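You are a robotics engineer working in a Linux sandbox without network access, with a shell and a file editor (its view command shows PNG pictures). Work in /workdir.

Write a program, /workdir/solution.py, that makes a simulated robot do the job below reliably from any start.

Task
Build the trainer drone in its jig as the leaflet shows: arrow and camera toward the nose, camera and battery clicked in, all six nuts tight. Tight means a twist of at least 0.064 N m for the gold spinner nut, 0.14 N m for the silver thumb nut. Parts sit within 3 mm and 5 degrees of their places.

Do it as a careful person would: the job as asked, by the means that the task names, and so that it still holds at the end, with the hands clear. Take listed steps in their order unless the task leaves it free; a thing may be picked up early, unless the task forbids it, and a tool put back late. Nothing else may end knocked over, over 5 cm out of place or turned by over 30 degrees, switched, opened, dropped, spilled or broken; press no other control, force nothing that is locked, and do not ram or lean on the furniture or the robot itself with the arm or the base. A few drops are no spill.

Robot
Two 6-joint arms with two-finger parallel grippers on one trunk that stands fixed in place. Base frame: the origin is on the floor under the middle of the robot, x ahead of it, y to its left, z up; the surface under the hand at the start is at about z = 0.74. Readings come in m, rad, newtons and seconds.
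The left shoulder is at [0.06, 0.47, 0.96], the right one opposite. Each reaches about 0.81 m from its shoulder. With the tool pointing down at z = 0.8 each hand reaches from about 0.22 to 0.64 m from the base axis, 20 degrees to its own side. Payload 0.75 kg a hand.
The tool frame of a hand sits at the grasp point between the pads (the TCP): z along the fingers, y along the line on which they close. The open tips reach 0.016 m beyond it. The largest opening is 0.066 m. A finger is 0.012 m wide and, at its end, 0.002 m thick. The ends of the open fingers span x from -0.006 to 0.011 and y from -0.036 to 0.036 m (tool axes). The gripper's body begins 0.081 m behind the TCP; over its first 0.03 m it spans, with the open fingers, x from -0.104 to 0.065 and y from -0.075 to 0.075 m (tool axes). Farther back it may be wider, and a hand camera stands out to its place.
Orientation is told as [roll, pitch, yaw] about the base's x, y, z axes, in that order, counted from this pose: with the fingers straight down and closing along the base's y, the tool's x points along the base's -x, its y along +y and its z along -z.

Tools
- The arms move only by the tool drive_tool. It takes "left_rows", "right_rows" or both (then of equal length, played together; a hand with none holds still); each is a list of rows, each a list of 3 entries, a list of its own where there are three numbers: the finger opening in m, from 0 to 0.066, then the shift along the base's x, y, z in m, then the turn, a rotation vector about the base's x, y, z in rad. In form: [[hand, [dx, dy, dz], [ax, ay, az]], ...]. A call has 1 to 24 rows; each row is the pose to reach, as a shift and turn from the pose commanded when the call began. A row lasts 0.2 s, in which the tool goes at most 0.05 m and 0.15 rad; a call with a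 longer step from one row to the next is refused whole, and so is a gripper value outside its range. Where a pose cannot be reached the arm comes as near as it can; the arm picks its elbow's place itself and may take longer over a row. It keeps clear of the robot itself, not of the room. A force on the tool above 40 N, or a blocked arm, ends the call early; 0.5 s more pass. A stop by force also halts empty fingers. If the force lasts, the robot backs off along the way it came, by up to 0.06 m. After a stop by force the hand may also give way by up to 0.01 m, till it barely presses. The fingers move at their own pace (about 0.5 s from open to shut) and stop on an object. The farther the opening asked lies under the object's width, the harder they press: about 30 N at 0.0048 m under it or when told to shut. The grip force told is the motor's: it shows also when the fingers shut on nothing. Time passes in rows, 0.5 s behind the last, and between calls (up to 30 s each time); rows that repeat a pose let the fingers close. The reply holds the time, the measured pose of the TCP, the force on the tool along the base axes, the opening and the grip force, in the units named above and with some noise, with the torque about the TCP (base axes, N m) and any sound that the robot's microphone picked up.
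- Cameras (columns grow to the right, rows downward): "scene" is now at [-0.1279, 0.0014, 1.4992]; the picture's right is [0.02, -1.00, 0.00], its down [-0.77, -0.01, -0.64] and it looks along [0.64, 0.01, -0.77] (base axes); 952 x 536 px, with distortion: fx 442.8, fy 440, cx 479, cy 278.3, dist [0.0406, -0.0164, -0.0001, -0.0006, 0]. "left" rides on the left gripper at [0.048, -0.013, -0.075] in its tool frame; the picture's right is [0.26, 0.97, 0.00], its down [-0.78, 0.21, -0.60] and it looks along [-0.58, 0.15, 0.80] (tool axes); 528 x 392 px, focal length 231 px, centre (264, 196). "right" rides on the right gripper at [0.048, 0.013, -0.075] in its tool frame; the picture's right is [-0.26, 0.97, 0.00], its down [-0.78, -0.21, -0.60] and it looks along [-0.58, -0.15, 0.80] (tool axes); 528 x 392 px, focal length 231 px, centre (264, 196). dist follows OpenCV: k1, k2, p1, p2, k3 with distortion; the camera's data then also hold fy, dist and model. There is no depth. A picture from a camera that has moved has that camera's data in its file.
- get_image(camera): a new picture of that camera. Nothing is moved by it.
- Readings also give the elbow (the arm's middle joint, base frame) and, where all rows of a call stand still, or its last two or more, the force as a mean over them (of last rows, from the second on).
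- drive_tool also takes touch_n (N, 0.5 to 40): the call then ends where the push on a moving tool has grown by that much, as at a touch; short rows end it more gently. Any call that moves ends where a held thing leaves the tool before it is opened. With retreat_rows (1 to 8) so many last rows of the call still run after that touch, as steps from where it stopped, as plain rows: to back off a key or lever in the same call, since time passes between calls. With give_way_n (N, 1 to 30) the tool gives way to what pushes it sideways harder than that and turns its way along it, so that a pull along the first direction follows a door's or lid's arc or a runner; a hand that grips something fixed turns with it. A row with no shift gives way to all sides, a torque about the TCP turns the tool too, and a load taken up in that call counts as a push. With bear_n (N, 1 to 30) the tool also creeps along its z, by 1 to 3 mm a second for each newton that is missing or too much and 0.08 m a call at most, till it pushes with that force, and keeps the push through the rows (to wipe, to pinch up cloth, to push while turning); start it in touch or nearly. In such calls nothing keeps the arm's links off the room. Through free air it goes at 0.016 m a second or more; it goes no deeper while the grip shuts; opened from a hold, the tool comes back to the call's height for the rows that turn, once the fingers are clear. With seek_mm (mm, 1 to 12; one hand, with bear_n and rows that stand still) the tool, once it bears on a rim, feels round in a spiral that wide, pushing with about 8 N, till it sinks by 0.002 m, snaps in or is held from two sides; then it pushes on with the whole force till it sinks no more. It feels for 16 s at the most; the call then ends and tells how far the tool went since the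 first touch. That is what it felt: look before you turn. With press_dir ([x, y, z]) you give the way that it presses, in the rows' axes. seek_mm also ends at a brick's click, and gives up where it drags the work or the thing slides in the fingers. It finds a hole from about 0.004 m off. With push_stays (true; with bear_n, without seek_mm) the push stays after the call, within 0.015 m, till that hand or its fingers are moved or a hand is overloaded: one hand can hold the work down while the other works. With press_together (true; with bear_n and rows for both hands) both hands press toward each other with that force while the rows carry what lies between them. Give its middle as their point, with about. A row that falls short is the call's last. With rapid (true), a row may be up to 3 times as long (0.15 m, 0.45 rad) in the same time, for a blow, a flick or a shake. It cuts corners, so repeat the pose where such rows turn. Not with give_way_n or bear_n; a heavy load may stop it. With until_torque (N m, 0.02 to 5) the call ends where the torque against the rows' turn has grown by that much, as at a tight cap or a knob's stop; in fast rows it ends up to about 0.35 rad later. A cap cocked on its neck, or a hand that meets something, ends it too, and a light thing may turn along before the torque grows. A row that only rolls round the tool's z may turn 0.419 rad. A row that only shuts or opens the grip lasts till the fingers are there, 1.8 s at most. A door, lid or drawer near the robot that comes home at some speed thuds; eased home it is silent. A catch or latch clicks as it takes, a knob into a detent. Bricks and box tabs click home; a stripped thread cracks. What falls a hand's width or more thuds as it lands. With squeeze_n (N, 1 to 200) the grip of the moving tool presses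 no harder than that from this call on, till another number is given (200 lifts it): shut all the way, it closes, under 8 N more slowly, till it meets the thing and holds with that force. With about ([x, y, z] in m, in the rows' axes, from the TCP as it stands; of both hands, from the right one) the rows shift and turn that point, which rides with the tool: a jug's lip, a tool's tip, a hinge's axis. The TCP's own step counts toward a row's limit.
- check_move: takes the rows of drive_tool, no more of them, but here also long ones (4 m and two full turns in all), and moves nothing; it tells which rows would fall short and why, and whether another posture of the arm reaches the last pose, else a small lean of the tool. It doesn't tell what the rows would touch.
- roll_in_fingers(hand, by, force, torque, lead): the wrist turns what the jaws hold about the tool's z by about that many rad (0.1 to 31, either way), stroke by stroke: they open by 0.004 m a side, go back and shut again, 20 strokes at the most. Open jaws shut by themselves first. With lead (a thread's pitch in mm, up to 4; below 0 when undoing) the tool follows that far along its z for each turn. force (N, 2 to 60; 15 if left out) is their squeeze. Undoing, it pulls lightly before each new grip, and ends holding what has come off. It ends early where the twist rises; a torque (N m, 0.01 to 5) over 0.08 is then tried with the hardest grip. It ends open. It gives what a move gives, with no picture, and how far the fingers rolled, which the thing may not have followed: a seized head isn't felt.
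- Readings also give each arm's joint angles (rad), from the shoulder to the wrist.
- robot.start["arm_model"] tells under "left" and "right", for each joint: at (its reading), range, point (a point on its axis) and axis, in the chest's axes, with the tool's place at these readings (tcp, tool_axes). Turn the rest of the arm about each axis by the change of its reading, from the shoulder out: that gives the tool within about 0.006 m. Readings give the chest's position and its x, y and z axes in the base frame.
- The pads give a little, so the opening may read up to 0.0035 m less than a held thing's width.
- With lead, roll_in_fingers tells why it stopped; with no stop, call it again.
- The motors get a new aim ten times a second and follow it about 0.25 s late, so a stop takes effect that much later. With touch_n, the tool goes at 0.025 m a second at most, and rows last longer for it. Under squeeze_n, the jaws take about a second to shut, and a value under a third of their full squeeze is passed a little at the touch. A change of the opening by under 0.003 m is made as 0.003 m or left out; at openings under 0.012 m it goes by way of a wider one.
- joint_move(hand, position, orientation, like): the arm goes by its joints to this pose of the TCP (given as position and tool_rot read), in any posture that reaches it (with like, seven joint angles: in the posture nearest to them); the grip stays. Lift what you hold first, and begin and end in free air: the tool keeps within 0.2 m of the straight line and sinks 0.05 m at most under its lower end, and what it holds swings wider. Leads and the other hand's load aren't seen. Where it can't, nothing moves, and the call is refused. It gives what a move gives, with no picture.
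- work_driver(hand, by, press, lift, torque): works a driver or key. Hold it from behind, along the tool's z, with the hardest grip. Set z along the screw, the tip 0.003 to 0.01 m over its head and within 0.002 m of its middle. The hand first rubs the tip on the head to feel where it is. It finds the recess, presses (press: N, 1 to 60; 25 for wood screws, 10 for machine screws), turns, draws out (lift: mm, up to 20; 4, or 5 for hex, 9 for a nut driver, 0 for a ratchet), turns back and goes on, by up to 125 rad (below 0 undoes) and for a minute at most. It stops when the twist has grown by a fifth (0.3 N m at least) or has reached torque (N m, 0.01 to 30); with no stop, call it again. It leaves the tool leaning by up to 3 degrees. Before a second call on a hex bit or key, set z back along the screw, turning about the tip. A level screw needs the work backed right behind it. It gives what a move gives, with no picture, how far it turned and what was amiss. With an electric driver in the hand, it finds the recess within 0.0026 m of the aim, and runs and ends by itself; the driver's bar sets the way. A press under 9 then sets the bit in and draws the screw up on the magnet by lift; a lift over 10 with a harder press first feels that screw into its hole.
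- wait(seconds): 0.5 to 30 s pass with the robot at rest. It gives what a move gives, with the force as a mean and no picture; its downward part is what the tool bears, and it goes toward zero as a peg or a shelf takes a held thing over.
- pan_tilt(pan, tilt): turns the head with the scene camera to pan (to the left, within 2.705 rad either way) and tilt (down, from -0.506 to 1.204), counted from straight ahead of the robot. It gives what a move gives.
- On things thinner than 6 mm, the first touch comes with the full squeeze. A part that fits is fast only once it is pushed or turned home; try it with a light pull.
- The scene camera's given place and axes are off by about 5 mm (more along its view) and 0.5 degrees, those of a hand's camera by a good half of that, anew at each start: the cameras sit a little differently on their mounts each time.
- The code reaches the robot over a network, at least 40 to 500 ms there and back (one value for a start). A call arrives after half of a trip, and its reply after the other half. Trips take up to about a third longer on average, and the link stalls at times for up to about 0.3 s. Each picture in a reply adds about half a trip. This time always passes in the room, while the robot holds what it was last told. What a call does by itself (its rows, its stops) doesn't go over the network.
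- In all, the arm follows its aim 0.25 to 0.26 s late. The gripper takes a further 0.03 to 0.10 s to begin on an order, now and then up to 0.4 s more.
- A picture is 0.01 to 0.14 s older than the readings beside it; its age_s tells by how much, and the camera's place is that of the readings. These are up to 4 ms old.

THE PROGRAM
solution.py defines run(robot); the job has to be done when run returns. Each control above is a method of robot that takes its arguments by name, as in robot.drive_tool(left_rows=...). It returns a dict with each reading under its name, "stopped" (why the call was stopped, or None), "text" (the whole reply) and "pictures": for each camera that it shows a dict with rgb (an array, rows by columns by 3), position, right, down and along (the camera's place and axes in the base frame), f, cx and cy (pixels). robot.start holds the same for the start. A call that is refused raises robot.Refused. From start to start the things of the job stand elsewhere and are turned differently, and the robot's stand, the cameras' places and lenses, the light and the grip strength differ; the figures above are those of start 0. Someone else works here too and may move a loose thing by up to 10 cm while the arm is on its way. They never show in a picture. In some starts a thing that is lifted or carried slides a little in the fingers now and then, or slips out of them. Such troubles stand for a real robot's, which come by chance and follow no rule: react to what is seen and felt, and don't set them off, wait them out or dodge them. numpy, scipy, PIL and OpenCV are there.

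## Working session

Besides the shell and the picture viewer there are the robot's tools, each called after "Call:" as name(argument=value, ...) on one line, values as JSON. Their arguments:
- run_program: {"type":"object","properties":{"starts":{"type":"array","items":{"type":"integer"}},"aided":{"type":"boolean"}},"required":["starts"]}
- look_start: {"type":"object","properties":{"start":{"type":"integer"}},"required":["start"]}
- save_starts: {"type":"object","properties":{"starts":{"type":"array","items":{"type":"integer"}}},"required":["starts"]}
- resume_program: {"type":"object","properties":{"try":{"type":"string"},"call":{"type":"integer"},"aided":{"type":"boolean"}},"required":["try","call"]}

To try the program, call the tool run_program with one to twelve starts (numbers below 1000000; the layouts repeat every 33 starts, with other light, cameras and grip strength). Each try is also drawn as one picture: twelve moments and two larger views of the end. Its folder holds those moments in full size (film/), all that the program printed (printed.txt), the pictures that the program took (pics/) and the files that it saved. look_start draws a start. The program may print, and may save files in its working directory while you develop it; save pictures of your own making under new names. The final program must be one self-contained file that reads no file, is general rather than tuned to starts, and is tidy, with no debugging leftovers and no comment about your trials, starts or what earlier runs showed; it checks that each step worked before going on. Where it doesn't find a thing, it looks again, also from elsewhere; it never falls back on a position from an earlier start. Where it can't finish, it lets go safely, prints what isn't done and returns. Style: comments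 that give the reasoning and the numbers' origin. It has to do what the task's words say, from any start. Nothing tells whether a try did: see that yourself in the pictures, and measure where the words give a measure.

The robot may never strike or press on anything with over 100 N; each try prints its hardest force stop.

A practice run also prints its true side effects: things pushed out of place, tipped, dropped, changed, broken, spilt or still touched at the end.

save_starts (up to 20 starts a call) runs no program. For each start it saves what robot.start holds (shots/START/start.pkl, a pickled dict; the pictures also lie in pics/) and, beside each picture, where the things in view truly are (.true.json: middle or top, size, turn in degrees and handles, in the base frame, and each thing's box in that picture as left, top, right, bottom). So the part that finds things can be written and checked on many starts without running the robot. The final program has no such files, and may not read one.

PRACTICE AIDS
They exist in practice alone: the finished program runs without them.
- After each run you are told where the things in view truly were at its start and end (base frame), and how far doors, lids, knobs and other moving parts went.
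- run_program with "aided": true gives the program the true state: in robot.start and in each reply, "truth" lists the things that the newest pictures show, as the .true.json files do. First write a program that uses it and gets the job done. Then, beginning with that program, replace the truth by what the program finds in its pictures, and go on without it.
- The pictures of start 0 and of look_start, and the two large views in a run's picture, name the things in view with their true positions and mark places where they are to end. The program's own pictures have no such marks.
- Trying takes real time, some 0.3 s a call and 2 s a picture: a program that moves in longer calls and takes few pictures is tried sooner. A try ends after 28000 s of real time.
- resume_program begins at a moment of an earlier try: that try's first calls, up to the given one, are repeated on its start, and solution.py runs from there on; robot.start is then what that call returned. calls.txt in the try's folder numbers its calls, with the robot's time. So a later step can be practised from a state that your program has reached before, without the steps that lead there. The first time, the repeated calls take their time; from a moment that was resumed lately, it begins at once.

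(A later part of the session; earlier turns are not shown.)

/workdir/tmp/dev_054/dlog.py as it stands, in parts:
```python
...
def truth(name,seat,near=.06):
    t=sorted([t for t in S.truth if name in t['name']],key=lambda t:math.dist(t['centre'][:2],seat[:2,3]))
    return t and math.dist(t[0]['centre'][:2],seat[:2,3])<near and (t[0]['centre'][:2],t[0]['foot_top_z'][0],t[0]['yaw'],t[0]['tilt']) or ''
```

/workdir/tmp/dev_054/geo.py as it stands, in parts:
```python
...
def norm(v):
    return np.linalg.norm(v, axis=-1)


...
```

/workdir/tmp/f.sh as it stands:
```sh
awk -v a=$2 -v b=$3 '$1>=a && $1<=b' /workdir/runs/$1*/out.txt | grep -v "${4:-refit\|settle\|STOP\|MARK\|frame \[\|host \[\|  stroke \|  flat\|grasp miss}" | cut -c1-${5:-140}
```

```bash
cd /workdir; cat tmp/nv.py | head -40; ls runs/054_start163*/notes | awk -F_ '$1>=620 && $1<=645' | head; cat dev/bench.py
```

```text
"""nv.py run cols size(auto crop px or scale) patterns... -> tmp/m.png"""
import sys;sys.path.insert(0,'/workdir/dev')
from dbg import *;from parts import *
K={k.name:k.shape for k in list(KIT)+[JIG,RACK,PEG_BOARD,LEAFLET]}
def loadnote(f):
    d,B,O=pickle.load(open(f,'rb'));v=View.__new__(View);v.__dict__.update(d);v.covered=np.zeros(v.rgb.shape[:2],np.uint8)
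    dec=lambda L:[(K[s] if isinstance(s,str) else Shape(s),T) for s,T in L]
    return v,dec(B),dec(O)
if __name__=='__main__':
    run=glob.glob(f'/workdir/runs/{sys.argv[1]}*')[0];sc=float(sys.argv[3]);ims=[]
    for pat in sys.argv[4:]:
        if '-' in pat and pat.replace('-','').isdigit():
            a,b=map(int,pat.split('-'));F=[f for f in sorted(glob.glob(run+'/notes/*')) if a<=int(f.split('/')[-1][:4])<=b]
        else: F=sorted(glob.glob(f'{run}/notes/*{pat}*'))
        for f in F:
            v,B,O=loadnote(f);n=f.split('/')[-1][:-4];crop=None
            if sc>20 and B:
                uv=v.pixels(apply(B[0][1],np.vstack([B[0][0].a,B[0][0].b])));c=np.r_[np.maximum(uv.min(0)-30,0),np.minimum(uv.max(0)+30,v.size)].astype(int)
                if min(c[2]-c[0],c[3]-c[1])>10: crop=c
            ims.append(draw(v,B,sc,crop,O,n[:4]+n[9:]))
    mont(ims,'/workdir/tmp/m.png',int(sys.argv[2]));print(len(ims))
0627_0160_inspect-thumb-nut.pkl
0627_0161_inspect-thumb-nut.pkl
0631_0162_inspect-thumb-nut.pkl
0631_0163_inspect-thumb-nut.pkl
0637_0164_audit.pkl
0637_0165_audit.pkl
0641_0166_inspect-thumb-nut.pkl
0641_0167_inspect-thumb-nut.pkl
from calib import *
#--


class Part:
    """A thing at pose T. Once built in, it has the number of its step.

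    Of a nut: to_go is how far down it is yet to be turned, and stood how high it last looked when it was thought tight.
    Of a propeller: spins tells that its blades may have turned since they were last seen.
    """

    inspected, nudged, step, spins = False, False, None, False
    to_go, stood, tightenings, draws = 4 * MM, np.inf, 0, 0

    def __init__(self, kind, T, match=1.0):
        self.kind, self.T, self.match = kind, T, match

    @property
    def body(self):
        return self.kind.shape, self.T

    @property
    def middle(self):
        return apply(self.T, self.kind.shape.middle)

    @property
    def foot(self):
        """How high its lowest corner is above the table."""
        return apply(self.T, np.vstack([self.kind.shape.a, self.kind.shape.b]))[:, 2].min() - TABLE

    def painted(self, views):
        """How well the colours seen all over it suit its paints, each paint counting alike."""
        scores = []
        for view in views:
            uv = view.pixels(apply(self.T, self.kind.shape.core))
            grid = np.stack(np.meshgrid(*(np.linspace(a, b, 50) for a, b in zip(uv.min(0), uv.max(0)))), -1)
            paints = view.cast([self.body], grid.reshape(-1, 2))[3]
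            suit, shown = likeness(view.colours(grid).reshape(-1, 3), paints), view.shows(grid).ravel()
            scores += [suit[shown & (paints == paint)].mean() for paint in set(paints[shown]) - {UNKNOWN}]
        return np.mean(scores or [0])

    def sunk_in(self, other, depth):
        """The share of this part that lies deeper than depth in another."""
        if norm(self.middle - other.middle) > self.kind.shape.radius + other.kind.shape.radius:
            return 0.0
        return (other.kind.shape.distance(apply(inv(other.T) @ self.T, self.kind.shape.core)) < -depth).mean()

    def clashes(self, other):
        """Whether two sightings take up the same room, so that one of them is false."""
        if other.kind not in KIT or self.kind not in KIT:
            return self.sunk_in(other, 1.5 * MM) > 0.4
        twins = self.kind is other.kind and norm(self.middle - other.middle) < 0.3 * self.kind.shape.radius
        return twins or max(self.sunk_in(other, -1.5 * MM), other.sunk_in(self, -1.5 * MM)) > 0.3


def nearby(parts, point, radius):
    return [part.body for part in parts if norm(part.middle - point) < radius + part.kind.shape.radius]


def in_view(view, kind, T, others):
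    """The share of a part that lies in a picture, and not behind the fingers or other things."""
    uv = view.pixels(apply(T, kind.shape.core))
    uv = uv[view.shows(uv)]
    return (view.cast([(kind.shape, T)] + others, uv)[1] <= 0).sum() / len(kind.shape.core) if len(uv) else 0.0


def best_views(views, kind, T, others):
    """Up to three views that show most of a part, and largest."""
    middle = apply(T, kind.shape.middle)
    worth = np.array([in_view(view, kind, T, others) ** 2 * view.f / norm(view.eye - middle) for view in views])
    return [views[i] for i in np.argsort(-worth)[:3] if worth[i] > 0.35 * worth.max()]


def slid(T, kind, view, lift):
    """A pose moved along a view's line of sight, so that it lies higher by lift and looks much the same."""
    ray = view.eye - apply(T, kind.shape.middle)
    return shifted(T, ray * lift / ray[2])


def leeway(kind, raised=False):
    """How far a lying part may be from a guess: flat on the table, unless it may lie on other things."""
    return np.array([0.01, 0.01, 0.008, 0.12, 0.12, 0.2]) if kind.slants or raised else FLAT


def agreement(views, kind, T, others):
    """How well a pose matches in each view, allowing for the millimetre or two by which the views disagree."""
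    fits = [fit([view], kind.shape, T, others, [0.0015] * 3 + [0.02] * 3, (3, 2), 150) for view in views]
    return sum(match * length for _, match, length in fits) / max(1e-6, sum(length for _, _, length in fits))


def look_for(kind, views, turns, near, span, others, lifts=(0,)):
    """The best fit of a kind that lies within span of a sighting, and higher than that by one of the lifts."""
    views = best_views(views, kind, near, others)
    middle = apply(near, kind.shape.middle)
    patch = views[0].cropped(middle, span + 1.2 * kind.shape.radius) if views else None
    if patch is None:
        return Part(kind, near, 0.0)
    finder, sd = Finder(patch), leeway(kind, len(lifts) > 1)
    lift = middle[2] - apply(kind.resting(near[:3, :3]), kind.shape.middle)[2]
    guesses = [guess for R in turns for guess in finder.guesses(kind, R, middle[:2], span + 0.8 * kind.shape.radius, 4, lift)]
    guesses = [near] + [T for _, T in sorted(guesses, key=lambda guess: -guess[0])
                        if norm(apply(T, kind.shape.middle) - middle) < 1.5 * span + 0.3 * kind.shape.radius][:4]
    fits = sorted((fit(views[:1], kind.shape, T, others, sd, (5, 2), 150) for T in guesses), key=lambda x: -x[1])
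    found = []
    for T, match, _ in fits[:3]:
        if match > 0.85 * fits[0][1] and all(gap(T, part.T)[1] > 0.3 for part in found):
            T = max((fit(views, kind.shape, slid(T, kind, views[0], dz), others, sd, (6, 3), 100) for dz in lifts),
                    key=lambda x: x[1])[0]
            found.append(Part(kind, T, agreement(views, kind, T, others)))
    return max(found, key=lambda part: part.match, default=Part(kind, near, 0.0))


def is_plausible(part, views, known):
    """A sighting is false if it lies in the table or in another thing, and not to be trusted if it is mostly hidden."""
    others = nearby([other for other in known if other.kind in KIT], part.middle, 0.1)
    return (part.foot > -(8 if part.kind.shape.radius > 0.03 else 4.5) * MM and not any(part.clashes(other) for other in known)
            and any(in_view(view, part.kind, part.T, others) > 0.45 for view in views))


def look_askew(kind, views, near, others):
    """The best fit from many random poses round one, for a part that has come to lean on something."""
    dice, middle, sd = np.random.default_rng(0), apply(near, kind.shape.middle), [0.02] * 3 + [0.3] * 3
    starts = [shifted(turned(near, rot_z(dice.normal(0, 0.3 * spread ** 2)) @ rot((*dice.normal(0, 0.3, 2), 0)), middle),
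                      dice.normal((0, 0, 0.012), (0.008 * spread, 0.008 * spread, 0.012))) for spread in (1, 2.5) * 200]
    if kind in PROPS:
        # A propeller may also stand on the tips of its blades, at any slant.
        turns = [rot_y(tilt) @ rot_z(spin) for tilt in np.radians((30, 55, 80, 100, 125, 150)) for spin in np.radians((0, 30, 60, 90))]
        starts += [T for finder in map(Finder, views) for R in turns for _, T in finder.guesses(kind, R, middle[:2], 0.12, 2, 0.005)]
    rough = sorted((fit(views, kind.shape, T, others, sd, (16, 8), 50) for T in starts), key=lambda found: -found[1] * found[2] ** 0.3)
    T = max((fit(views, kind.shape, T, others, sd, (8, 5, 3), 150) for T, _, _ in rough[:10]), key=lambda found: found[1])[0]
    return Part(kind, T, agreement(views, kind, T, others))


def recognise(kind, wanted, finder, views, turns, centre, span, known, aloft):
    """Spots parts of a kind in one picture, checks them in the others, and returns the best that are new.

    aloft: they may have fallen onto the drone.
    """
    parts = [part for part in known if part.kind in KIT]
    fixtures = [part for part in known if part.kind not in KIT]
    apart = 0.5 if kind.shape.radius > 0.05 else 9
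    guesses = sorted((guess for R in turns for guess in finder.guesses(kind, R, centre, span, 4 * wanted + 2, apart=apart)),
                     key=lambda guess: -guess[0])
    sightings = []
    for _, T in guesses[:4 * wanted + 4]:
        T, match, _ = fit([finder.view], kind.shape, T, nearby(parts, T[:3, 3], 0.1), leeway(kind), (4, 2), 150)
        if match > 0.3 and not any(Part(kind, T).clashes(other) for other in parts):
            sightings.append(Part(kind, T, match))
    tried, checked, found = [], [], []
    for seen in sorted(sightings, key=lambda part: -part.match):
        sure = sum(part.match > kind.sure + 0.05 for part in checked) >= wanted
        if sure or len(tried) > 2 * wanted or any(seen.clashes(other) for other in tried + checked):
            continue
        beside = any(seen.sunk_in(other, -0.01) > 0 for other in fixtures)
        lifts = np.arange(0, 0.07 if aloft else 0.025 if kind.slants else 0.01 if beside else MM, 0.0075)
        others = nearby(parts, seen.middle, 0.1)
        part = look_for(kind, views, turns, seen.T, 0.015, others, lifts)
        tried.append(seen)
        rivals = [other for other in checked if part.clashes(other)]
        if all(part.match > other.match for other in rivals) and is_plausible(part, views, known):
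            checked = [other for other in checked if other not in rivals] + [part]
    return sorted((part for part in checked if part.match > kind.sure), key=lambda part: -part.match)[:wanted]


def scene_view(robot):
    picture = robot.get_image(camera='scene')['pictures']['scene']
    return View(picture, table_colour(View(picture, 1.0)))


def find_jig(view):
    fits = [fit([view], JIG.shape, T, [], FLAT, (12, 6, 3, 2)) for _, T in Finder(view).guesses(JIG, UPRIGHT[0], (0.45, 0), (0.3, 0.45), 5)]
    T, match, _ = max(fits, key=lambda found: found[1], default=(None, 0, 0))
    return Part(JIG, T) if match > JIG.sure else None


def find_leaflet(view):
    """The leaflet stands behind the parts and faces the robot. It is mostly out of the picture, so all places are tried."""
    sd = [0.03, 0.03, 0.003, 0.01, 0.03, 0.1]
    rough = sorted((fit([view], LEAFLET.shape, pose(rot_z(yaw), (x, y, TABLE)), [], sd, (16,), 60) for x in np.arange(0.635, 0.92, 0.045)
                    for y in np.arange(-0.36, 0.37, 0.06) for yaw in (-0.15, 0.15)), key=lambda found: -found[1])
    T, match, _ = max((fit([view], LEAFLET.shape, T, [], sd, (12, 6, 3, 2)) for T, _, _ in rough[:6]), key=lambda found: found[1])
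    return Part(LEAFLET, T) if match > LEAFLET.sure else None


class Bench:
    """What is known of the things on the bench."""

    def __init__(self, robot):
        self.robot, self.hands = robot, [Hand(robot, side) for side in SHOULDER]
        # Phantoms are the sightings that have turned out false in the search at hand.
        self.fixtures, self.loose, self.built, self.phantoms = [], [], [], []
        self.last_seen, self.penalty, self.last_carried = {}, {}, None

    @property
    def things(self):
        return self.fixtures + self.built + self.loose

    def missing(self, kind):
        return KIT.get(kind, 1) - sum(part.kind is kind for part in self.things)

    def has_all(self):
        return not any(self.missing(kind) for kind in KIT)

    def set_up(self):
        """Finds the jig and the leaflet, and calibrates both arms and the scene camera on the jig."""
        for hand in self.hands:
            hand.jump(park(hand))
        for pan, tilt in ((0, 0.9), (0.15, 1.0), (-0.15, 0.8)):
            self.robot.pan_tilt(pan=pan, tilt=tilt)
            scene = scene_view(self.robot)
            seen = find_jig(scene)
            if seen:
                break
        else:
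            raise Trouble('the jig is not to be seen')
        self.jig, _ = calibrate(self.hands, seen.T)
        self.scene_error = self.jig @ inv(seen.T)
        scene.T = self.scene_error @ scene.T
        leaflet = find_leaflet(scene)
        self.fixtures = [Part(JIG, self.jig)] + [leaflet] * bool(leaflet)

    def take_stock(self, kinds, pictures, shots, centre, span, aloft=False):
        """Looks through pictures for the missing parts of some kinds, as they usually lie and then as if fallen."""
        for fallen in (False, True):
            for picture in pictures:
                finder = None
                for kind in kinds:
                    turns = kind.falls if fallen else kind.rests
                    if self.missing(kind) > 0 and turns:
                        finder = finder or Finder(picture)
                        # A piece of a missing part may have passed for a small one: a motor for a nut.
                        doubtful = [p for p in self.loose if not p.inspected and p.kind.shape.radius < 0.5 * kind.shape.radius]
                        known = [p for p in self.things if p not in doubtful]
                        finder.explained = picture.mask([p.body for p in known if p.kind in KIT or p.kind is LEAFLET])
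                        known += [p for p in self.phantoms if p.kind is kind]
                        for part in recognise(kind, self.missing(kind), finder, shots, turns, centre, span, known, aloft):
                            part.T = shifted(part.T, max(0, -part.foot) * UP)
                            self.loose = [p for p in self.loose if p not in doubtful or not part.clashes(p)]
                            (self.loose if kind in KIT else self.fixtures).append(part)
```

```bash
cd /workdir; python tmp/nv.py 054_start163 4 1 0470_ 0627_ 0631_ 0641_; grep -i "thumb" runs/054_start163*/truth.txt | head -3 | cut -c1-300
```

```text
9
1 bottom plate [0.623, -0.377, 0.774] z[0.74, 0.809] y-35.0 t7; red motor arm [0.473, -0.284, 0.76] z[0.74, 0.781] y-4.0 t0; red motor arm [0.409, -0.355, 0.76] z[0.74, 0.781] y14.0 t0; grey motor arm [0.347, -0.456, 0.76] z[0.74, 0.781] y-4.0 t0; grey motor arm [0.376, -0.528, 0.76] z[0.74, 0.781] 
2 bottom plate [0.623, -0.377, 0.774] z[0.74, 0.809] y-35.0 t7; red motor arm [0.473, -0.284, 0.76] z[0.74, 0.781] y-4.0 t0; red motor arm [0.409, -0.355, 0.76] z[0.74, 0.781] y14.0 t0; grey motor arm [0.347, -0.456, 0.76] z[0.74, 0.781] y-4.0 t0; grey motor arm [0.376, -0.528, 0.76] z[0.74, 0.781] 
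3 bottom plate [0.623, -0.377, 0.774] z[0.74, 0.809] y-35.0 t7; red motor arm [0.473, -0.284, 0.76] z[0.74, 0.781] y-4.0 t0; red motor arm [0.409, -0.355, 0.76] z[0.74, 0.781] y14.0 t0; grey motor arm [0.347, -0.456, 0.76] z[0.74, 0.781] y-4.0 t0; grey motor arm [0.376, -0.528, 0.76] z[0.74, 0.781] 
```

View /workdir/tmp/m.png

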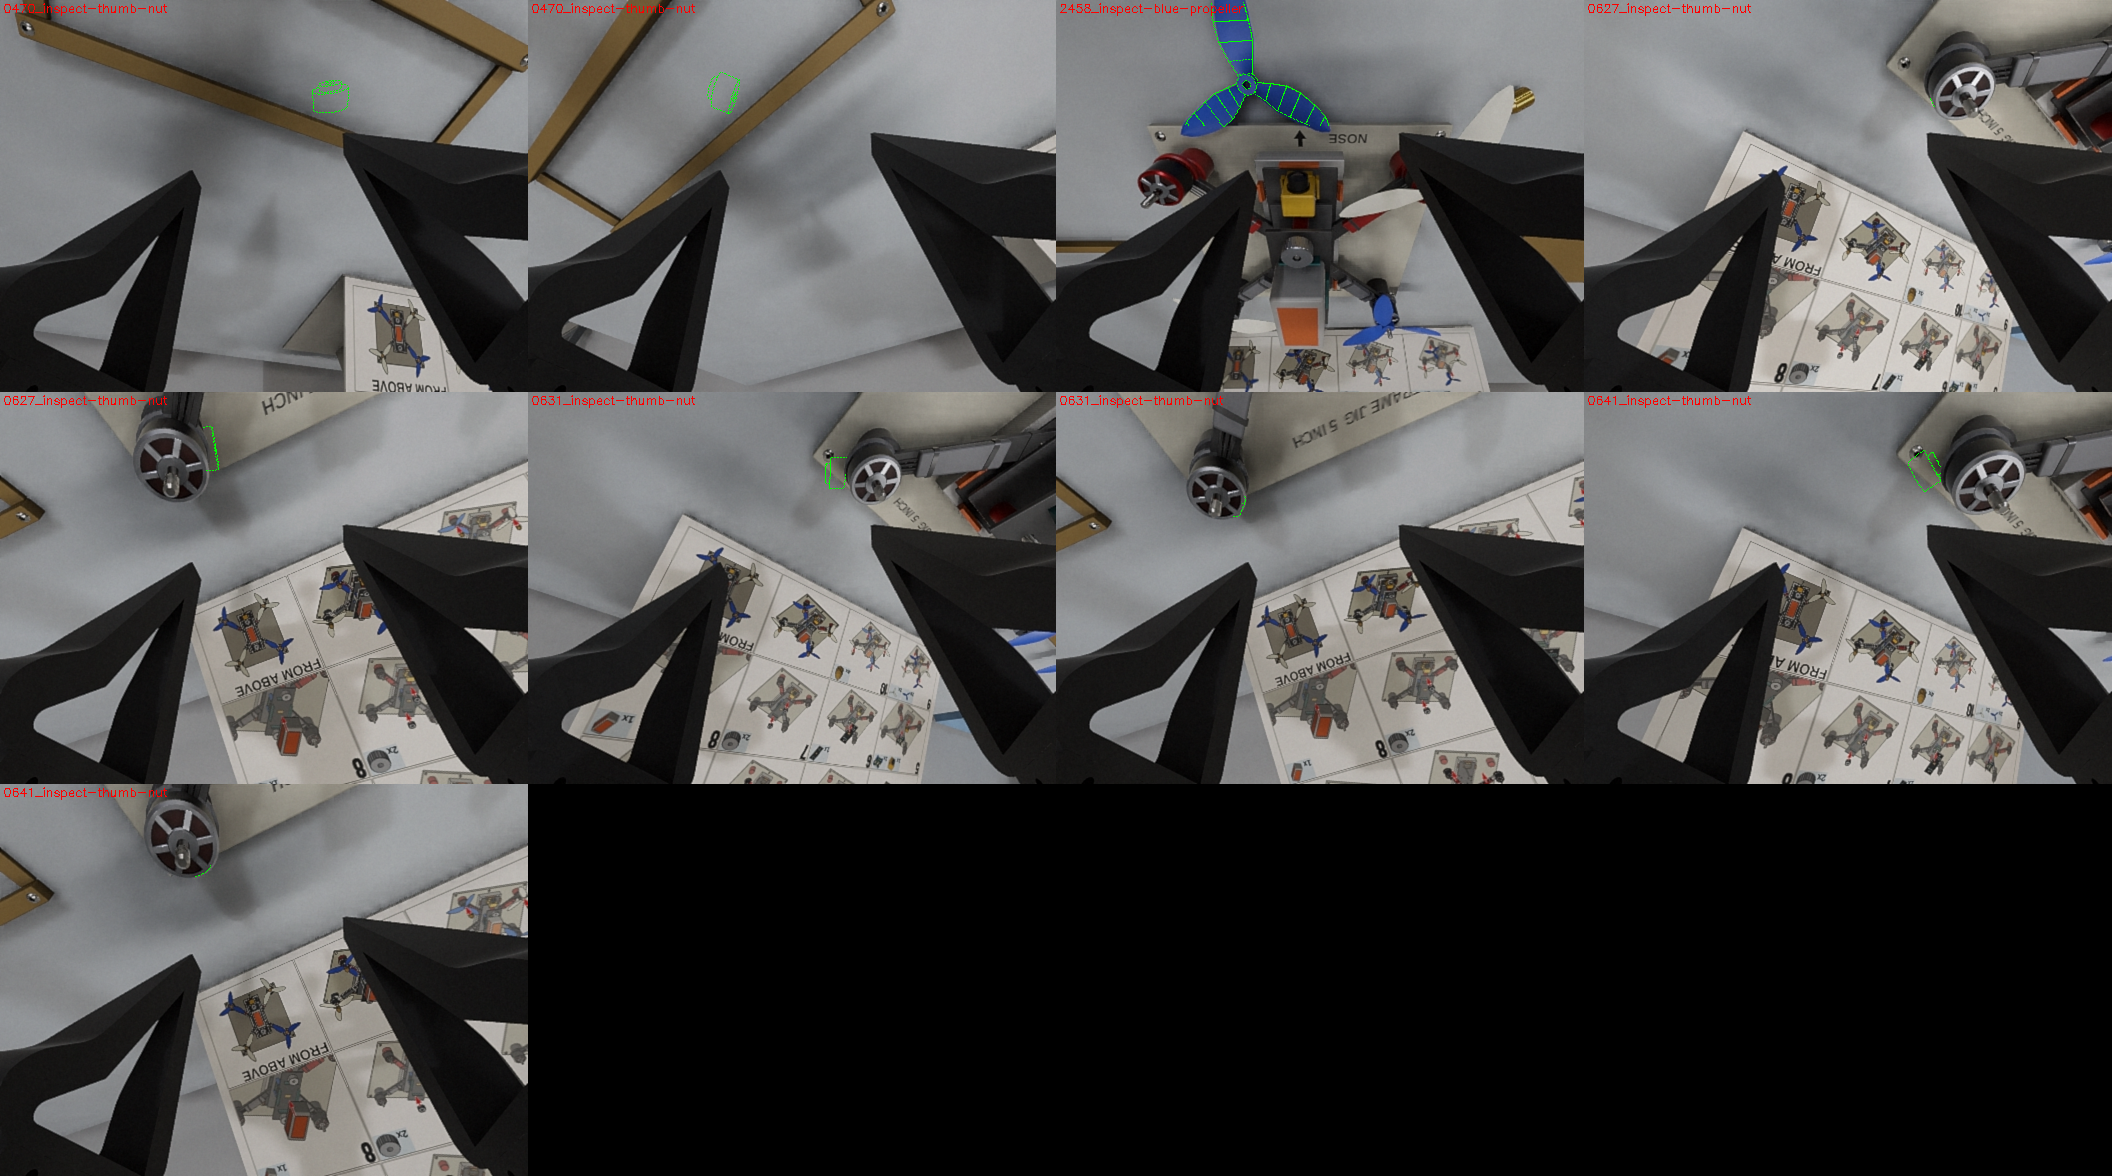

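```bash
cd /workdir; cat > tmp/t130.py <<'EOF'
import glob,re,sys,numpy as np
for d in sorted(glob.glob('/workdir/runs/05[14]_*')+glob.glob('/workdir/runs/049_*')):
    try: L=open(d+'/out.txt').read().split('\n')
    except: continue
    tr={}
    for l in open(d+'/truth.txt'):
        n,_,r=l.partition(' ')
        if n.isdigit(): tr[int(n)]=r
    for i,l in enumerate(L):
        m=re.match(r'\s*(\d+) inspect (thumb nut|spinner nut) \[.*?\] ([\d.]+) foot ([-\d.]+) tilt ([\d.]+) at \[(.*?)\]',l)
        if not m: continue
        iv=next((x for x in L[i+1:i+4] if 'in view' in x),None)
        if not iv: continue
        v=[float(x) for x in re.findall(r'[\d.]+',iv.split('in view')[1])]
        p=np.array(m[6].split(),float);n=int(m[1])
        best=9
        for k in range(n-4,n+2):
            for t in re.finditer(r'(\w+ nut) \[([^\]]*)\]',tr.get(k,'')):
                if t[1].split()[0] in m[2] or m[2].startswith('spinner') and 'thumb' not in t[1]:
                    best=min(best,np.linalg.norm(np.array(t[2].split(','),float)[:2]-p[:2]))
        if float(m[3])>0.45 and (max(v or [0])<0.75 or float(m[4])>3): print(d[-12:],n,m[2],m[3],'foot',m[4],v,p,'true' if best<0.012 else 'FALSE?' )
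EOF
python tmp/t130.py | head -70; grep -n "sure" dev/parts.py | head -20
```

```text
049_start136 849 thumb nut 0.65 foot 9.52 [0.033, 0.2] [0.578 0.01  0.757] true
049_start136 853 thumb nut 0.66 foot 14.06 [0.017, 0.65] [0.607 0.041 0.761] FALSE?
049_start136 857 thumb nut 0.60 foot 0.21 [0.0, 0.05] [0.605 0.027 0.75 ] FALSE?
049_start136 941 thumb nut 0.64 foot 0.11 [0.033, 0.0] [0.587 0.018 0.747] FALSE?
049_start136 948 thumb nut 0.71 foot -0.03 [0.0, 0.0] [ 0.562 -0.008  0.75 ] FALSE?
049_start136 1027 thumb nut 0.68 foot 0.09 [0.0, 0.2] [0.581 0.004 0.747] true
049_start136 1271 thumb nut 0.70 foot 10.64 [0.017, 0.117] [0.578 0.011 0.758] true
049_start136 1278 thumb nut 0.67 foot -0.25 [0.0, 0.0] [ 0.561 -0.007  0.75 ] FALSE?
049_start136 1350 thumb nut 0.73 foot 12.36 [0.0, 0.0] [0.602 0.03  0.759] FALSE?
049_start136 1354 thumb nut 0.71 foot 4.83 [0.0, 0.1] [0.582 0.008 0.752] true
049_start136 1507 thumb nut 0.54 foot -0.00 [0.017, 0.0] [ 0.599 -0.14   0.75 ] FALSE?
049_start136 1521 thumb nut 0.56 foot -0.12 [0.05, 0.017] [ 0.606 -0.133  0.75 ] FALSE?
049_start136 1525 thumb nut 0.69 foot 3.52 [0.0, 0.0] [ 0.559 -0.008  0.753] FALSE?
049_start136 1532 thumb nut 0.83 foot 9.44 [0.883, 0.0] [0.609 0.011 0.759] FALSE?
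049_start136 1617 thumb nut 0.70 foot 10.73 [0.05, 0.15] [0.578 0.011 0.758] true
049_start136 1632 thumb nut 0.67 foot -0.01 [0.0, 0.0] [ 0.559 -0.01   0.75 ] FALSE?
049_start136 1704 thumb nut 0.80 foot 0.11 [0.0, 0.0] [0.607 0.022 0.75 ] FALSE?
049_start136 1715 thumb nut 0.62 foot 0.01 [0.067, 0.0] [ 0.593 -0.14   0.747] FALSE?
049_start136 1787 thumb nut 0.78 foot 0.07 [0.0, 0.0] [0.605 0.024 0.75 ] FALSE?
049_start136 1861 thumb nut 0.76 foot 0.18 [0.0, 0.0] [0.604 0.027 0.747] FALSE?
049_start136 1865 thumb nut 0.71 foot 12.25 [0.05, 0.217] [0.577 0.013 0.76 ] true
049_start136 1937 thumb nut 0.57 foot 2.14 [0.0, 0.1] [0.582 0.01  0.752] true
049_start136 2090 thumb nut 0.66 foot 9.61 [0.033, 0.2] [0.578 0.01  0.757] true
049_start136 2166 thumb nut 0.64 foot 6.07 [0.0, 0.0] [0.588 0.023 0.756] FALSE?
049_start136 2170 thumb nut 0.77 foot 18.63 [0.0, 0.017] [0.6   0.035 0.765] FALSE?
049_start136 2313 thumb nut 0.75 foot 0.01 [0.017, 0.033] [0.585 0.006 0.75 ] true
049_start136 2320 thumb nut 0.48 foot 0.01 [0.0, 0.0] [ 0.558 -0.012  0.75 ] FALSE?
049_start136 2392 thumb nut 0.73 foot 12.06 [0.0, 0.0] [ 0.591 -0.141  0.759] FALSE?
049_start136 2399 thumb nut 0.78 foot -0.00 [0.0, 0.0] [0.603 0.024 0.75 ] FALSE?
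049_start136 2538 thumb nut 0.71 foot 0.15 [0.0, 0.117] [0.581 0.004 0.747] true
049_start136 2546 thumb nut 0.70 foot -0.02 [0.0, 0.033] [0.604 0.027 0.747] FALSE?
049_start136 2618 thumb nut 0.55 foot -0.03 [0.117, 0.0] [ 0.598 -0.141  0.75 ] FALSE?
049_start136 2622 thumb nut 0.72 foot 11.57 [0.017, 0.0] [ 0.593 -0.143  0.762] FALSE?
049_start136 2761 thumb nut 0.79 foot 14.09 [0.2, 0.017] [0.605 0.018 0.761] FALSE?
049_start136 2765 thumb nut 0.81 foot 4.42 [0.0, 0.083] [0.581 0.007 0.751] true
049_start136 2772 thumb nut 0.73 foot 0.02 [0.0, 0.0] [ 0.561 -0.008  0.75 ] FALSE?
049_start136 2776 thumb nut 0.57 foot 2.91 [0.0, 0.0] [ 0.554 -0.015  0.753] FALSE?
049_start136 2848 thumb nut 0.79 foot 12.32 [0.0, 0.0] [ 0.589 -0.141  0.76 ] FALSE?
049_start136 2852 thumb nut 0.50 foot 0.06 [0.033, 0.0] [ 0.581 -0.118  0.75 ] FALSE?
049_start136 2999 thumb nut 0.71 foot 0.16 [0.0, 0.05] [0.583 0.008 0.75 ] true
049_start136 3010 thumb nut 0.61 foot -0.07 [0.0, 0.0] [ 0.556 -0.012  0.75 ] FALSE?
049_start136 3017 thumb nut 0.68 foot -0.04 [0.0, 0.033] [0.586 0.012 0.75 ] true
049_start136 3021 thumb nut 0.76 foot 10.37 [0.0, 0.017] [0.603 0.028 0.757] FALSE?
049_start136 3165 thumb nut 0.79 foot 12.61 [0.0, 0.0] [ 0.589 -0.14   0.76 ] FALSE?
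049_start136 3240 thumb nut 0.69 foot 8.86 [0.033, 0.15] [0.579 0.009 0.756] true
049_start136 3316 thumb nut 0.67 foot -0.00 [0.0, 0.0] [ 0.561 -0.01   0.75 ] FALSE?
049_start136 3327 thumb nut 0.69 foot 0.20 [0.0, 0.317] [0.579 0.003 0.747] true
049_start136 3331 thumb nut 0.75 foot 0.24 [0.0, 0.217] [0.581 0.003 0.747] true
049_start136 3415 thumb nut 0.56 foot 0.13 [0.0, 0.233] [0.577 0.001 0.747] true
049_start136 3419 thumb nut 0.70 foot -0.03 [0.0, 0.05] [0.586 0.012 0.75 ] true
049_start136 3426 thumb nut 0.76 foot -0.11 [0.0, 0.0] [ 0.565 -0.003  0.75 ] FALSE?
049_start136 3570 thumb nut 0.73 foot 11.72 [0.0, 0.0] [ 0.591 -0.141  0.759] FALSE?
051_start146 1306 spinner nut 0.67 foot 6.94 [1.0, 1.0] [0.58  0.01  0.754] FALSE?
051_start146 1310 spinner nut 0.69 foot 5.22 [1.0, 1.0] [0.58  0.01  0.754] FALSE?
051_start146 1320 spinner nut 0.65 foot 7.29 [1.0, 1.0] [0.579 0.01  0.754] FALSE?
051_start146 1330 spinner nut 0.67 foot 7.14 [1.0, 1.0] [0.579 0.01  0.754] FALSE?
051_start146 1340 spinner nut 0.67 foot 6.77 [1.0, 1.0] [0.58  0.01  0.754] FALSE?
051_start146 1350 spinner nut 0.67 foot 6.92 [1.0, 1.0] [0.579 0.01  0.754] FALSE?
051_start146 1360 spinner nut 0.68 foot 7.61 [1.0, 1.0] [0.579 0.01  0.754] FALSE?
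051_start146 1370 spinner nut 0.68 foot 7.09 [1.0, 1.0] [0.58  0.01  0.755] FALSE?
051_start146 1394 spinner nut 0.70 foot 4.91 [1.0, 0.983] [0.581 0.01  0.754] FALSE?
051_start146 1398 spinner nut 0.70 foot 5.03 [1.0, 1.0] [0.581 0.01  0.754] FALSE?
051_start146 1408 spinner nut 0.70 foot 5.01 [1.0, 1.0] [0.581 0.01  0.754] FALSE?
051_start146 1418 spinner nut 0.71 foot 5.61 [1.0, 1.0] [0.581 0.01  0.754] FALSE?
051_start146 1428 spinner nut 0.69 foot 5.02 [1.0, 0.983] [0.581 0.01  0.754] FALSE?
051_start146 1438 spinner nut 0.70 foot 4.55 [1.0, 0.983] [0.581 0.01  0.753] FALSE?
051_start146 1448 spinner nut 0.72 foot 4.77 [1.0, 1.0] [0.581 0.01  0.754] FALSE?
051_start146 1458 spinner nut 0.71 foot 5.07 [1.0, 1.0] [0.581 0.01  0.754] FALSE?
051_start146 1468 spinner nut 0.68 foot 5.07 [1.0, 1.0] [0.581 0.01  0.754] FALSE?
051_start146 1478 spinner nut 0.70 foot 5.84 [1.0, 1.0] [0.581 0.01  0.754] FALSE?
3:# The kit as measured in the cameras' pictures, in mm. Each part's z runs up from its underside as it sits in the
167:    sure: the share of its outline that a true sighting shows at the least. holds: where it can be gripped.
170:    def __init__(self, name, solids, key, fold=1, rests=UPRIGHT, falls=(), slants=False, sure=0.54, holds=()):
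172:        self.rests, self.falls, self.sure, self.holds = list(rests), list(falls), sure, holds
193:RACK = Kind('rack', rack_solids(), WOOD, 2, sure=0.44)
194:PEG_BOARD = Kind('peg board', peg_board_solids(), WOOD, 4, sure=0.48)
196:BOTTOM = Kind('bottom plate', bottom_solids(), YELLOW, falls=ON_SIDE, slants=True, sure=0.5,
198:RED_ARM = Kind('red motor arm', arm_solids(RED, CRIMSON), RED, falls=ON_SIDE, sure=0.45, holds=ARM_HOLDS)
206:THUMB_NUT = Kind('thumb nut', thumb_solids(), SILVER, 0, falls=ON_SIDE[:1], sure=0.62,
210:BLUE_PROP = Kind('blue propeller', propeller_solids(BLUE, 1), BLUE, 3, falls=UPTURNED, slants=True, sure=0.65)
211:WHITE_PROP = Kind('white propeller', propeller_solids(WHITE, -1), WHITE, 3, falls=UPTURNED, slants=True, sure=0.68)
212:SPINNER = Kind('spinner nut', spinner_solids(), GOLD, 0, rests=ON_SIDE[:1] + UPRIGHT, sure=0.55,
226:# thread) it first meets pins or walls, under what height it is surely past their ends, the points on it that meetException ignored on flushing sys.stdout:
BrokenPipeError: [Errno 32] Broken pipe
```

```bash
cd /workdir; python tmp/t130.py 2>/dev/null | grep -v "049_start136\|051_start146" | head -50
```

```text
051_start148 644 thumb nut 0.75 foot -0.03 [0.0, 0.0] [0.55  0.03  0.746] FALSE?
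051_start148 725 thumb nut 0.76 foot 9.66 [0.917, 0.033] [0.556 0.017 0.76 ] FALSE?
051_start148 809 thumb nut 0.76 foot -0.07 [0.0, 0.017] [0.554 0.029 0.75 ] FALSE?
051_start148 881 thumb nut 0.75 foot 12.94 [0.0, 0.0] [ 0.545 -0.141  0.76 ] FALSE?
051_start156 684 thumb nut 0.57 foot 28.10 [0.983, 0.417] [ 0.608 -0.087  0.776] FALSE?
051_start156 688 thumb nut 0.59 foot 33.76 [0.983, 0.8] [ 0.606 -0.09   0.781] FALSE?
051_start156 694 thumb nut 0.58 foot 32.77 [0.95, 0.733] [ 0.606 -0.089  0.781] FALSE?
051_start156 712 thumb nut 0.69 foot 16.87 [0.917, 0.183] [ 0.609 -0.086  0.765] FALSE?
051_start156 716 thumb nut 0.54 foot 20.14 [0.933, 0.1] [ 0.603 -0.095  0.768] FALSE?
051_start156 723 thumb nut 0.63 foot 33.48 [0.95, 0.633] [ 0.605 -0.09   0.782] FALSE?
051_start156 743 thumb nut 0.61 foot 38.94 [1.0, 0.9] [ 0.601 -0.096  0.787] FALSE?
051_start156 758 thumb nut 0.57 foot 34.16 [1.0, 0.95] [ 0.61  -0.092  0.783] FALSE?
051_start156 766 thumb nut 0.56 foot 36.56 [1.0, 1.0] [ 0.615 -0.106  0.785] FALSE?
051_start156 782 thumb nut 0.54 foot 35.56 [1.0, 1.0] [ 0.618 -0.102  0.784] FALSE?
051_start156 797 thumb nut 0.53 foot 32.31 [1.0, 1.0] [ 0.621 -0.098  0.781] FALSE?
051_start156 812 thumb nut 0.58 foot 40.11 [1.0, 1.0] [ 0.621 -0.094  0.789] FALSE?
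051_start156 838 thumb nut 0.52 foot 30.98 [1.0, 1.0] [ 0.623 -0.093  0.779] FALSE?
051_start156 1070 thumb nut 0.58 foot 11.57 [1.0, 1.0] [0.623 0.064 0.763] FALSE?
051_start156 1222 thumb nut 0.46 foot 8.51 [0.0, 0.0] [0.551 0.02  0.755] FALSE?
054_start158 837 thumb nut 0.77 foot 4.17 [0.9, 0.417] [0.353 0.328 0.751] true
054_start162 811 thumb nut 0.73 foot 7.72 [0.017, 0.317] [ 0.606 -0.017  0.755] FALSE?
054_start162 828 thumb nut 0.52 foot 0.05 [0.0, 0.083] [ 0.604 -0.02   0.75 ] FALSE?
054_start162 922 thumb nut 0.59 foot 0.25 [0.15, 0.217] [ 0.612 -0.019  0.748] FALSE?
054_start162 930 thumb nut 0.59 foot 0.76 [0.0, 0.033] [ 0.596 -0.016  0.748] FALSE?
054_start162 934 thumb nut 0.75 foot 10.29 [0.0, 0.267] [ 0.607 -0.017  0.758] FALSE?
054_start162 1010 thumb nut 0.69 foot 6.19 [0.067, 0.0] [0.56  0.012 0.756] FALSE?
054_start162 1283 thumb nut 0.66 foot 11.35 [0.0, 0.733] [ 0.609 -0.013  0.758] FALSE?
054_start162 1287 thumb nut 0.61 foot 0.04 [0.0, 0.133] [ 0.595 -0.015  0.75 ] FALSE?
054_start162 1309 thumb nut 0.59 foot 24.50 [0.233, 0.233] [ 0.607 -0.021  0.774] FALSE?
054_start162 1381 thumb nut 0.70 foot 11.56 [0.0, 0.067] [ 0.606 -0.02   0.759] FALSE?
054_start162 1457 thumb nut 0.69 foot 11.05 [0.0, 0.033] [0.591 0.145 0.758] FALSE?
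054_start162 1471 thumb nut 0.56 foot 4.63 [0.1, 0.0] [0.574 0.115 0.754] FALSE?
054_start162 1617 thumb nut 0.61 foot 1.31 [0.0, 0.15] [ 0.608 -0.019  0.748] FALSE?
054_start162 1628 thumb nut 0.77 foot 0.06 [0.033, 0.0] [0.571 0.007 0.75 ] FALSE?
054_start162 1780 thumb nut 0.55 foot -0.36 [0.733, 0.583] [0.709 0.034 0.746] FALSE?
054_start162 1784 thumb nut 0.72 foot -1.75 [0.483, 0.25] [0.71  0.033 0.745] FALSE?
054_start162 1794 thumb nut 0.63 foot -1.12 [0.45, 0.233] [0.709 0.032 0.746] FALSE?
054_start162 1804 thumb nut 0.74 foot -1.69 [0.5, 0.25] [0.71  0.034 0.745] FALSE?
054_start162 1814 thumb nut 0.78 foot -1.79 [0.417, 0.2] [0.71  0.033 0.745] FALSE?
054_start162 1824 thumb nut 0.76 foot -1.16 [0.5, 0.283] [0.71  0.033 0.746] FALSE?
054_start162 1834 thumb nut 0.60 foot -0.08 [0.617, 0.4] [0.706 0.023 0.746] FALSE?
054_start163 627 thumb nut 0.77 foot 4.47 [0.0, 0.35] [ 0.606 -0.224  0.754] FALSE?
054_start163 631 thumb nut 0.68 foot 6.54 [0.967, 0.0] [ 0.616 -0.243  0.756] FALSE?
054_start163 1037 thumb nut 0.78 foot 4.56 [0.883, 0.033] [ 0.616 -0.239  0.751] FALSE?
054_start163 1041 thumb nut 0.70 foot -0.02 [0.033, 0.017] [ 0.605 -0.231  0.75 ] FALSE?
054_start163 1129 thumb nut 0.64 foot 5.47 [0.1, 0.017] [ 0.607 -0.233  0.753] FALSE?
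054_start163 1982 spinner nut 0.53 foot 17.03 [0.367, 0.0] [ 0.418 -0.244  0.764] FALSE?
054_start163 2047 spinner nut 0.58 foot 13.24 [0.267, 0.0] [ 0.418 -0.243  0.761] FALSE?
054_start163 2137 spinner nut 0.60 foot 15.00 [0.217, 0.0] [ 0.418 -0.243  0.762] FALSE?
```

```bash
cd /workdir; bash tmp/f.sh 054_start164 820 1140 'settle\|in hand\|flat\|in view\|refit\|frame \[\|host \[\|AUDIT\|MARK' 150 | head -90; ls runs/054_start164*; ls runs/054_start164*/pics | wc -l; sed -n '1000,1003p' runs/054_start164*/calls.txt | cut -c1-300
```

```text
 820   stroke 10 [-0.   0.6  1.1] [-0.1 -0.3  0.4] 19.20 8.40 tz 0.11 0.00 0.11
 822   stroke 10 [1.  1.3 0.2] [-0.6 -0.3 -0.8] 19.40 8.00 tz 0.10 0.01 0.09
 824   stroke 10 [-0.3  0.1 -0.9] [-1.8 -0.4  0.2] 18.20 8.30 tz 0.04 0.03 0.01
 826   stroke 10 [0.2 0.7 1.1] [ 0.1 -0.2 -0.2] 18.50 8.40 tz 0.06 0.01 0.05
 830    match 0.55 0.68
 830 nut 2.55 -> [ 0.3 -0.1  2.8] ([0.453, -0.1], 0.807, 10.0, 0)
 831   stroke 10 [0.8 0.4 1.9] [-0.4  0.   0.3] 19.20 8.50 tz 0.05 0.02 0.03
 833   stroke 10 [-0.9 -0.  -0.8] [-2.2  0.5  0. ] 18.10 7.70 tz 0.05 0.04 0.01
 835   stroke 10 [-0.2 -0.6 -0.3] [-0.  -0.7 -0.5] 19.40 9.30 tz 0.03 0.01 0.02
 837   stroke 10 [ 0.3 -0.2 -0.5] [-1.  -0.1 -0.7] 18.50 9.60 tz 0.13 -0.02 0.15
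 841    match 0.58 0.65
 841 nut 1.68 -> [-0.3 -0.5  1.7] ([0.453, -0.1], 0.806, -79.0, 0)
 842 stroke right 44.00 lean 24.00 firm pad 11.27
 844    match 0.78 0.58
 844 nut 1.70 -> [-0.7  0.2  2.1] ([0.453, -0.1], 0.806, -79.0, 0)
 848    match 0.75 0.60
 848 nut 2.12 -> [-0.7  0.3  2.1] ([0.453, -0.1], 0.806, -79.0, 0)
 848   again [1.522 0.602 4.05 ]
 853   stroke 28 [1.1 1.  1.7] [0.9 0.4 1.3] 17.70 27.80 tz 0.21 0.12 0.10
 855   stroke 28 [ 0.5 -0.8 -0.6] [ 0.1  0.8 -0.8] 17.80 28.20 tz 0.17 0.11 0.06
 857   stroke 28 [ 0.9  0.9 -0.3] [ 0.8  0.  -0.6] 17.90 27.80 tz 0.35 0.08 0.27
 859   stroke 28 [ 1.   0.3 -0.5] [ 1.1  0.  -0.4] 17.90 28.30 tz 0.30 0.01 0.29
 861   stroke 28 [0.4 1.6 1. ] [-2.2  1.2  0.7] 18.70 27.80 tz 0.21 0.10 0.11
 863   stroke 28 [-0.9 -0.9 -1.7] [-8.1  3.7 -2.3] 15.70 28.20 tz 0.13 -0.05 0.18
 863 TROUBLE the thumb nut gives way 
 874 bear 12 [504.768 -99.261 821.64 ] [ 3.5  2.5 16.6]
 874 frame raised -0.78
 875 bear 1 [504.466 -99.363 821.836] [1.7 2.5 7.7]
 876 stroke right 44.00 lean 24.00 firm pad 11.27
 878    match 0.80 0.56
 878 nut 1.64 -> [-0.7  0.2  1.9] ([0.453, -0.1], 0.806, 81.0, 0)
 882    match 0.77 0.59
 882 nut 1.86 -> [-0.7  0.2  1.8] ([0.453, -0.1], 0.806, 81.0, 0)
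 883   stroke 28 [2.  0.2 1. ] [-2.2  1.9  0.6] 18.70 28.50 tz 0.30 0.11 0.20
 885   stroke 28 [1.6 0.4 0.2] [-2.3  2.1  0. ] 18.90 28.00 tz 0.27 -0.05 0.32
 887   stroke 28 [ 0.9 -0.8  0.3] [-5.8  3.4 -0. ] 17.80 27.40 tz 0.11 -0.05 0.15
 889   stroke 28 [ 0.2 -0.2  0.6] [-2.4  2.2  0. ] 18.70 28.20 tz 0.27 0.04 0.24
 891   stroke 28 [ 0.1  0.8 -0.1] [-3.   2.3 -0.4] 18.90 27.60 tz 0.25 0.09 0.16
 893   stroke 28 [ 0.9 -0.   1. ] [-2.4  2.4  0.5] 18.70 28.50 tz 0.28 0.07 0.21
 895   stroke 28 [-0.5 -0.6  0.2] [-2.4  1.4 -0.4] 18.90 28.10 tz 0.20 0.13 0.06
 897   stroke 28 [-0.4 -0.4  0.2] [-5.6  3.6 -0. ] 17.80 28.00 tz 0.05 0.08 -0.03
 899   stroke 28 [ 0.8 -0.2 -0.4] [-3.3  2.6 -0.6] 18.90 27.60 tz 0.07 0.02 0.06
 901   stroke 28 [1.5 0.1 1.3] [-2.4  2.3  0.8] 18.70 28.00 tz 0.10 0.10 -0.00
 905    match 0.78 0.60
 905 nut 0.96 -> [-0.6  0.5  1.6] ([0.453, -0.1], 0.806, 81.0, 0)
 906   stroke 28 [-0.2  0.7  0. ] [-5.8  3.3 -0.6] 17.80 28.10 tz -0.04 0.12 -0.16
 908   stroke 28 [-0.1  0.5 -0.4] [-5.8  3.2 -0.6] 17.70 27.70 tz 0.03 -0.04 0.07
 910   stroke 28 [ 0.3 -0.9 -0. ] [-2.7  2.2 -0.2] 18.90 28.00 tz 0.06 0.07 -0.01
 912   stroke 28 [ 0.4 -0.   0.6] [-2.9  2.4  0.2] 18.70 27.90 tz 0.15 0.05 0.10
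 914   stroke 28 [-0.6  0.2 -0.2] [-5.8  3.3 -0.4] 17.80 27.70 tz 0.03 0.16 -0.13
 916   stroke 28 [ 0.1 -0.3  0.4] [-1.9  1.9 -0.2] 18.90 27.50 tz 0.09 0.11 -0.02
 918   stroke 28 [-1.4 -1.  -1.5] [-7.9  3.3 -1.5] 16.10 28.60 tz -0.07 0.08 -0.15
 918 TROUBLE the thumb nut gives way 
 929 bear 12 [504.257 -98.46  821.648] [-1.8 -2.3 14.1]
 929 frame raised -0.78
 930 bear 1 [504.056 -98.461 821.947] [-2.3 -1.9  7.3]
 931 stroke right 44.00 lean 24.00 firm pad 11.27
 933    match 0.78 0.56
 933 nut 1.04 -> [-0.7  0.2  1.6] ([0.453, -0.1], 0.806, 81.0, 0)
 937    match 0.76 0.58
 937 nut 1.62 -> [-0.8  0.2  1.6] ([0.453, -0.1], 0.806, 81.0, 0)
 938   stroke 28 [0.4 0.7 0.3] [-1.4  1.7  0. ] 18.90 28.50 tz 0.14 0.10 0.05
 940   stroke 28 [ 0.6 -0.7 -0.3] [-2.9  2.1 -0.2] 18.90 27.90 tz 0.08 -0.03 0.11
 941   again [2.752 1.083 2.564]
 946   stroke 28 [-0.4  0.3 -0.3] [-1.8  1.8 -0.4] 18.90 27.80 tz 0.22 -0.03 0.26
 948   stroke 28 [1.  0.5 1.2] [-2.2  2.   0.6] 18.70 27.70 tz 0.25 0.07 0.18
 950   stroke 28 [0.5 0.6 1.5] [-1.3  1.8  0.4] 18.90 28.20 tz 0.22 0.08 0.14
 952   stroke 28 [1.  0.9 0.6] [-2.8  2.4  0.5] 18.70 28.30 tz 0.21 0.04 0.17
 954   stroke 28 [-0.6 -0.3 -0.3] [-3.4  2.3 -0.5] 18.90 28.10 tz 0.27 0.07 0.20
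 956   stroke 28 [ 0.3 -0.8 -0.8] [-6.   2.7 -1.1] 17.70 27.80 tz -0.03 0.05 -0.07
 960    match 0.77 0.62
 960 nut 0.90 -> [-0.6 -0.2  1.5] ([0.453, -0.1], 0.806, 81.0, 0)
 961   stroke 28 [0.2 0.4 0.3] [-3.4  2.6 -0.5] 18.90 28.20 tz 0.28 0.13 0.14
 963   stroke 28 [ 0.4 -0.6 -1.5] [-3.9  1.9 -1.6] 18.90 27.90 tz 0.32 0.12 0.19
 965   stroke 28 [0.1 0.2 0. ] [-2.4  1.6  0. ] 18.30 28.10 tz 0.27 0.11 0.15
 967   stroke 28 [0.6 0.8 1.1] [-3.2  2.7  1. ] 18.70 27.50 tz 0.13 0.09 0.04
 969   stroke 28 [ 0.1 -1.3 -0.5] [-5.2  1.9 -0.8] 18.50 27.90 tz 0.21 -0.06 0.28
 971   stroke 28 [-0.2 -0.5 -0.9] [-3.2  1.4 -1. ] 18.10 28.30 tz 0.40 0.09 0.32
 972   FEEL [0.14 0.19 0.15 0.04 0.28 0.32]
 977    match 0.61 0.71
 977 TIGHT 1.34 ([0.453, -0.1], 0.806, 81.0, 0)
 977 stroke right 48.00 lean -32.00 firm pad 11.69
 979    match 0.62 0.64
 979 nut 0.93 -> [-1.1  0.8  1.5] ([0.557, -0.1], 0.806, -46.0, 0)
 983    match 0.67 0.57
 983 nut 1.52 -> [-1.1  1.   1.3] ([0.557, -0.1], 0.806, -46.0, 0)
 984   stroke 28 [ 2.  -0.6  0.6] [-0.5 -0.4 -0.1] 17.90 28.00 tz 0.05 0.11 -0.06
 986   stroke 28 [ 1.8 -0.1  1.1] [-0.9 -0.4  0.6] 17.90 27.90 tz -0.03 0.02 -0.05
 987   again [ 1.571 -2.798 -0.985]
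 992   stroke 28 [0.1 1.  1.5] [-1.1 -0.3  0.8] 17.90 28.30 tz -0.06 0.04 -0.09
calls.txt
film
film.png
marks
notes
out.txt
pics
printed.txt
replies.txt
solution.py
truth.txt
1212
1000 2571.1 s drive_tool
1001 2574.8 s drive_tool
1002 2578.6 s drive_tool
1003 2582.4 s drive_tool
```

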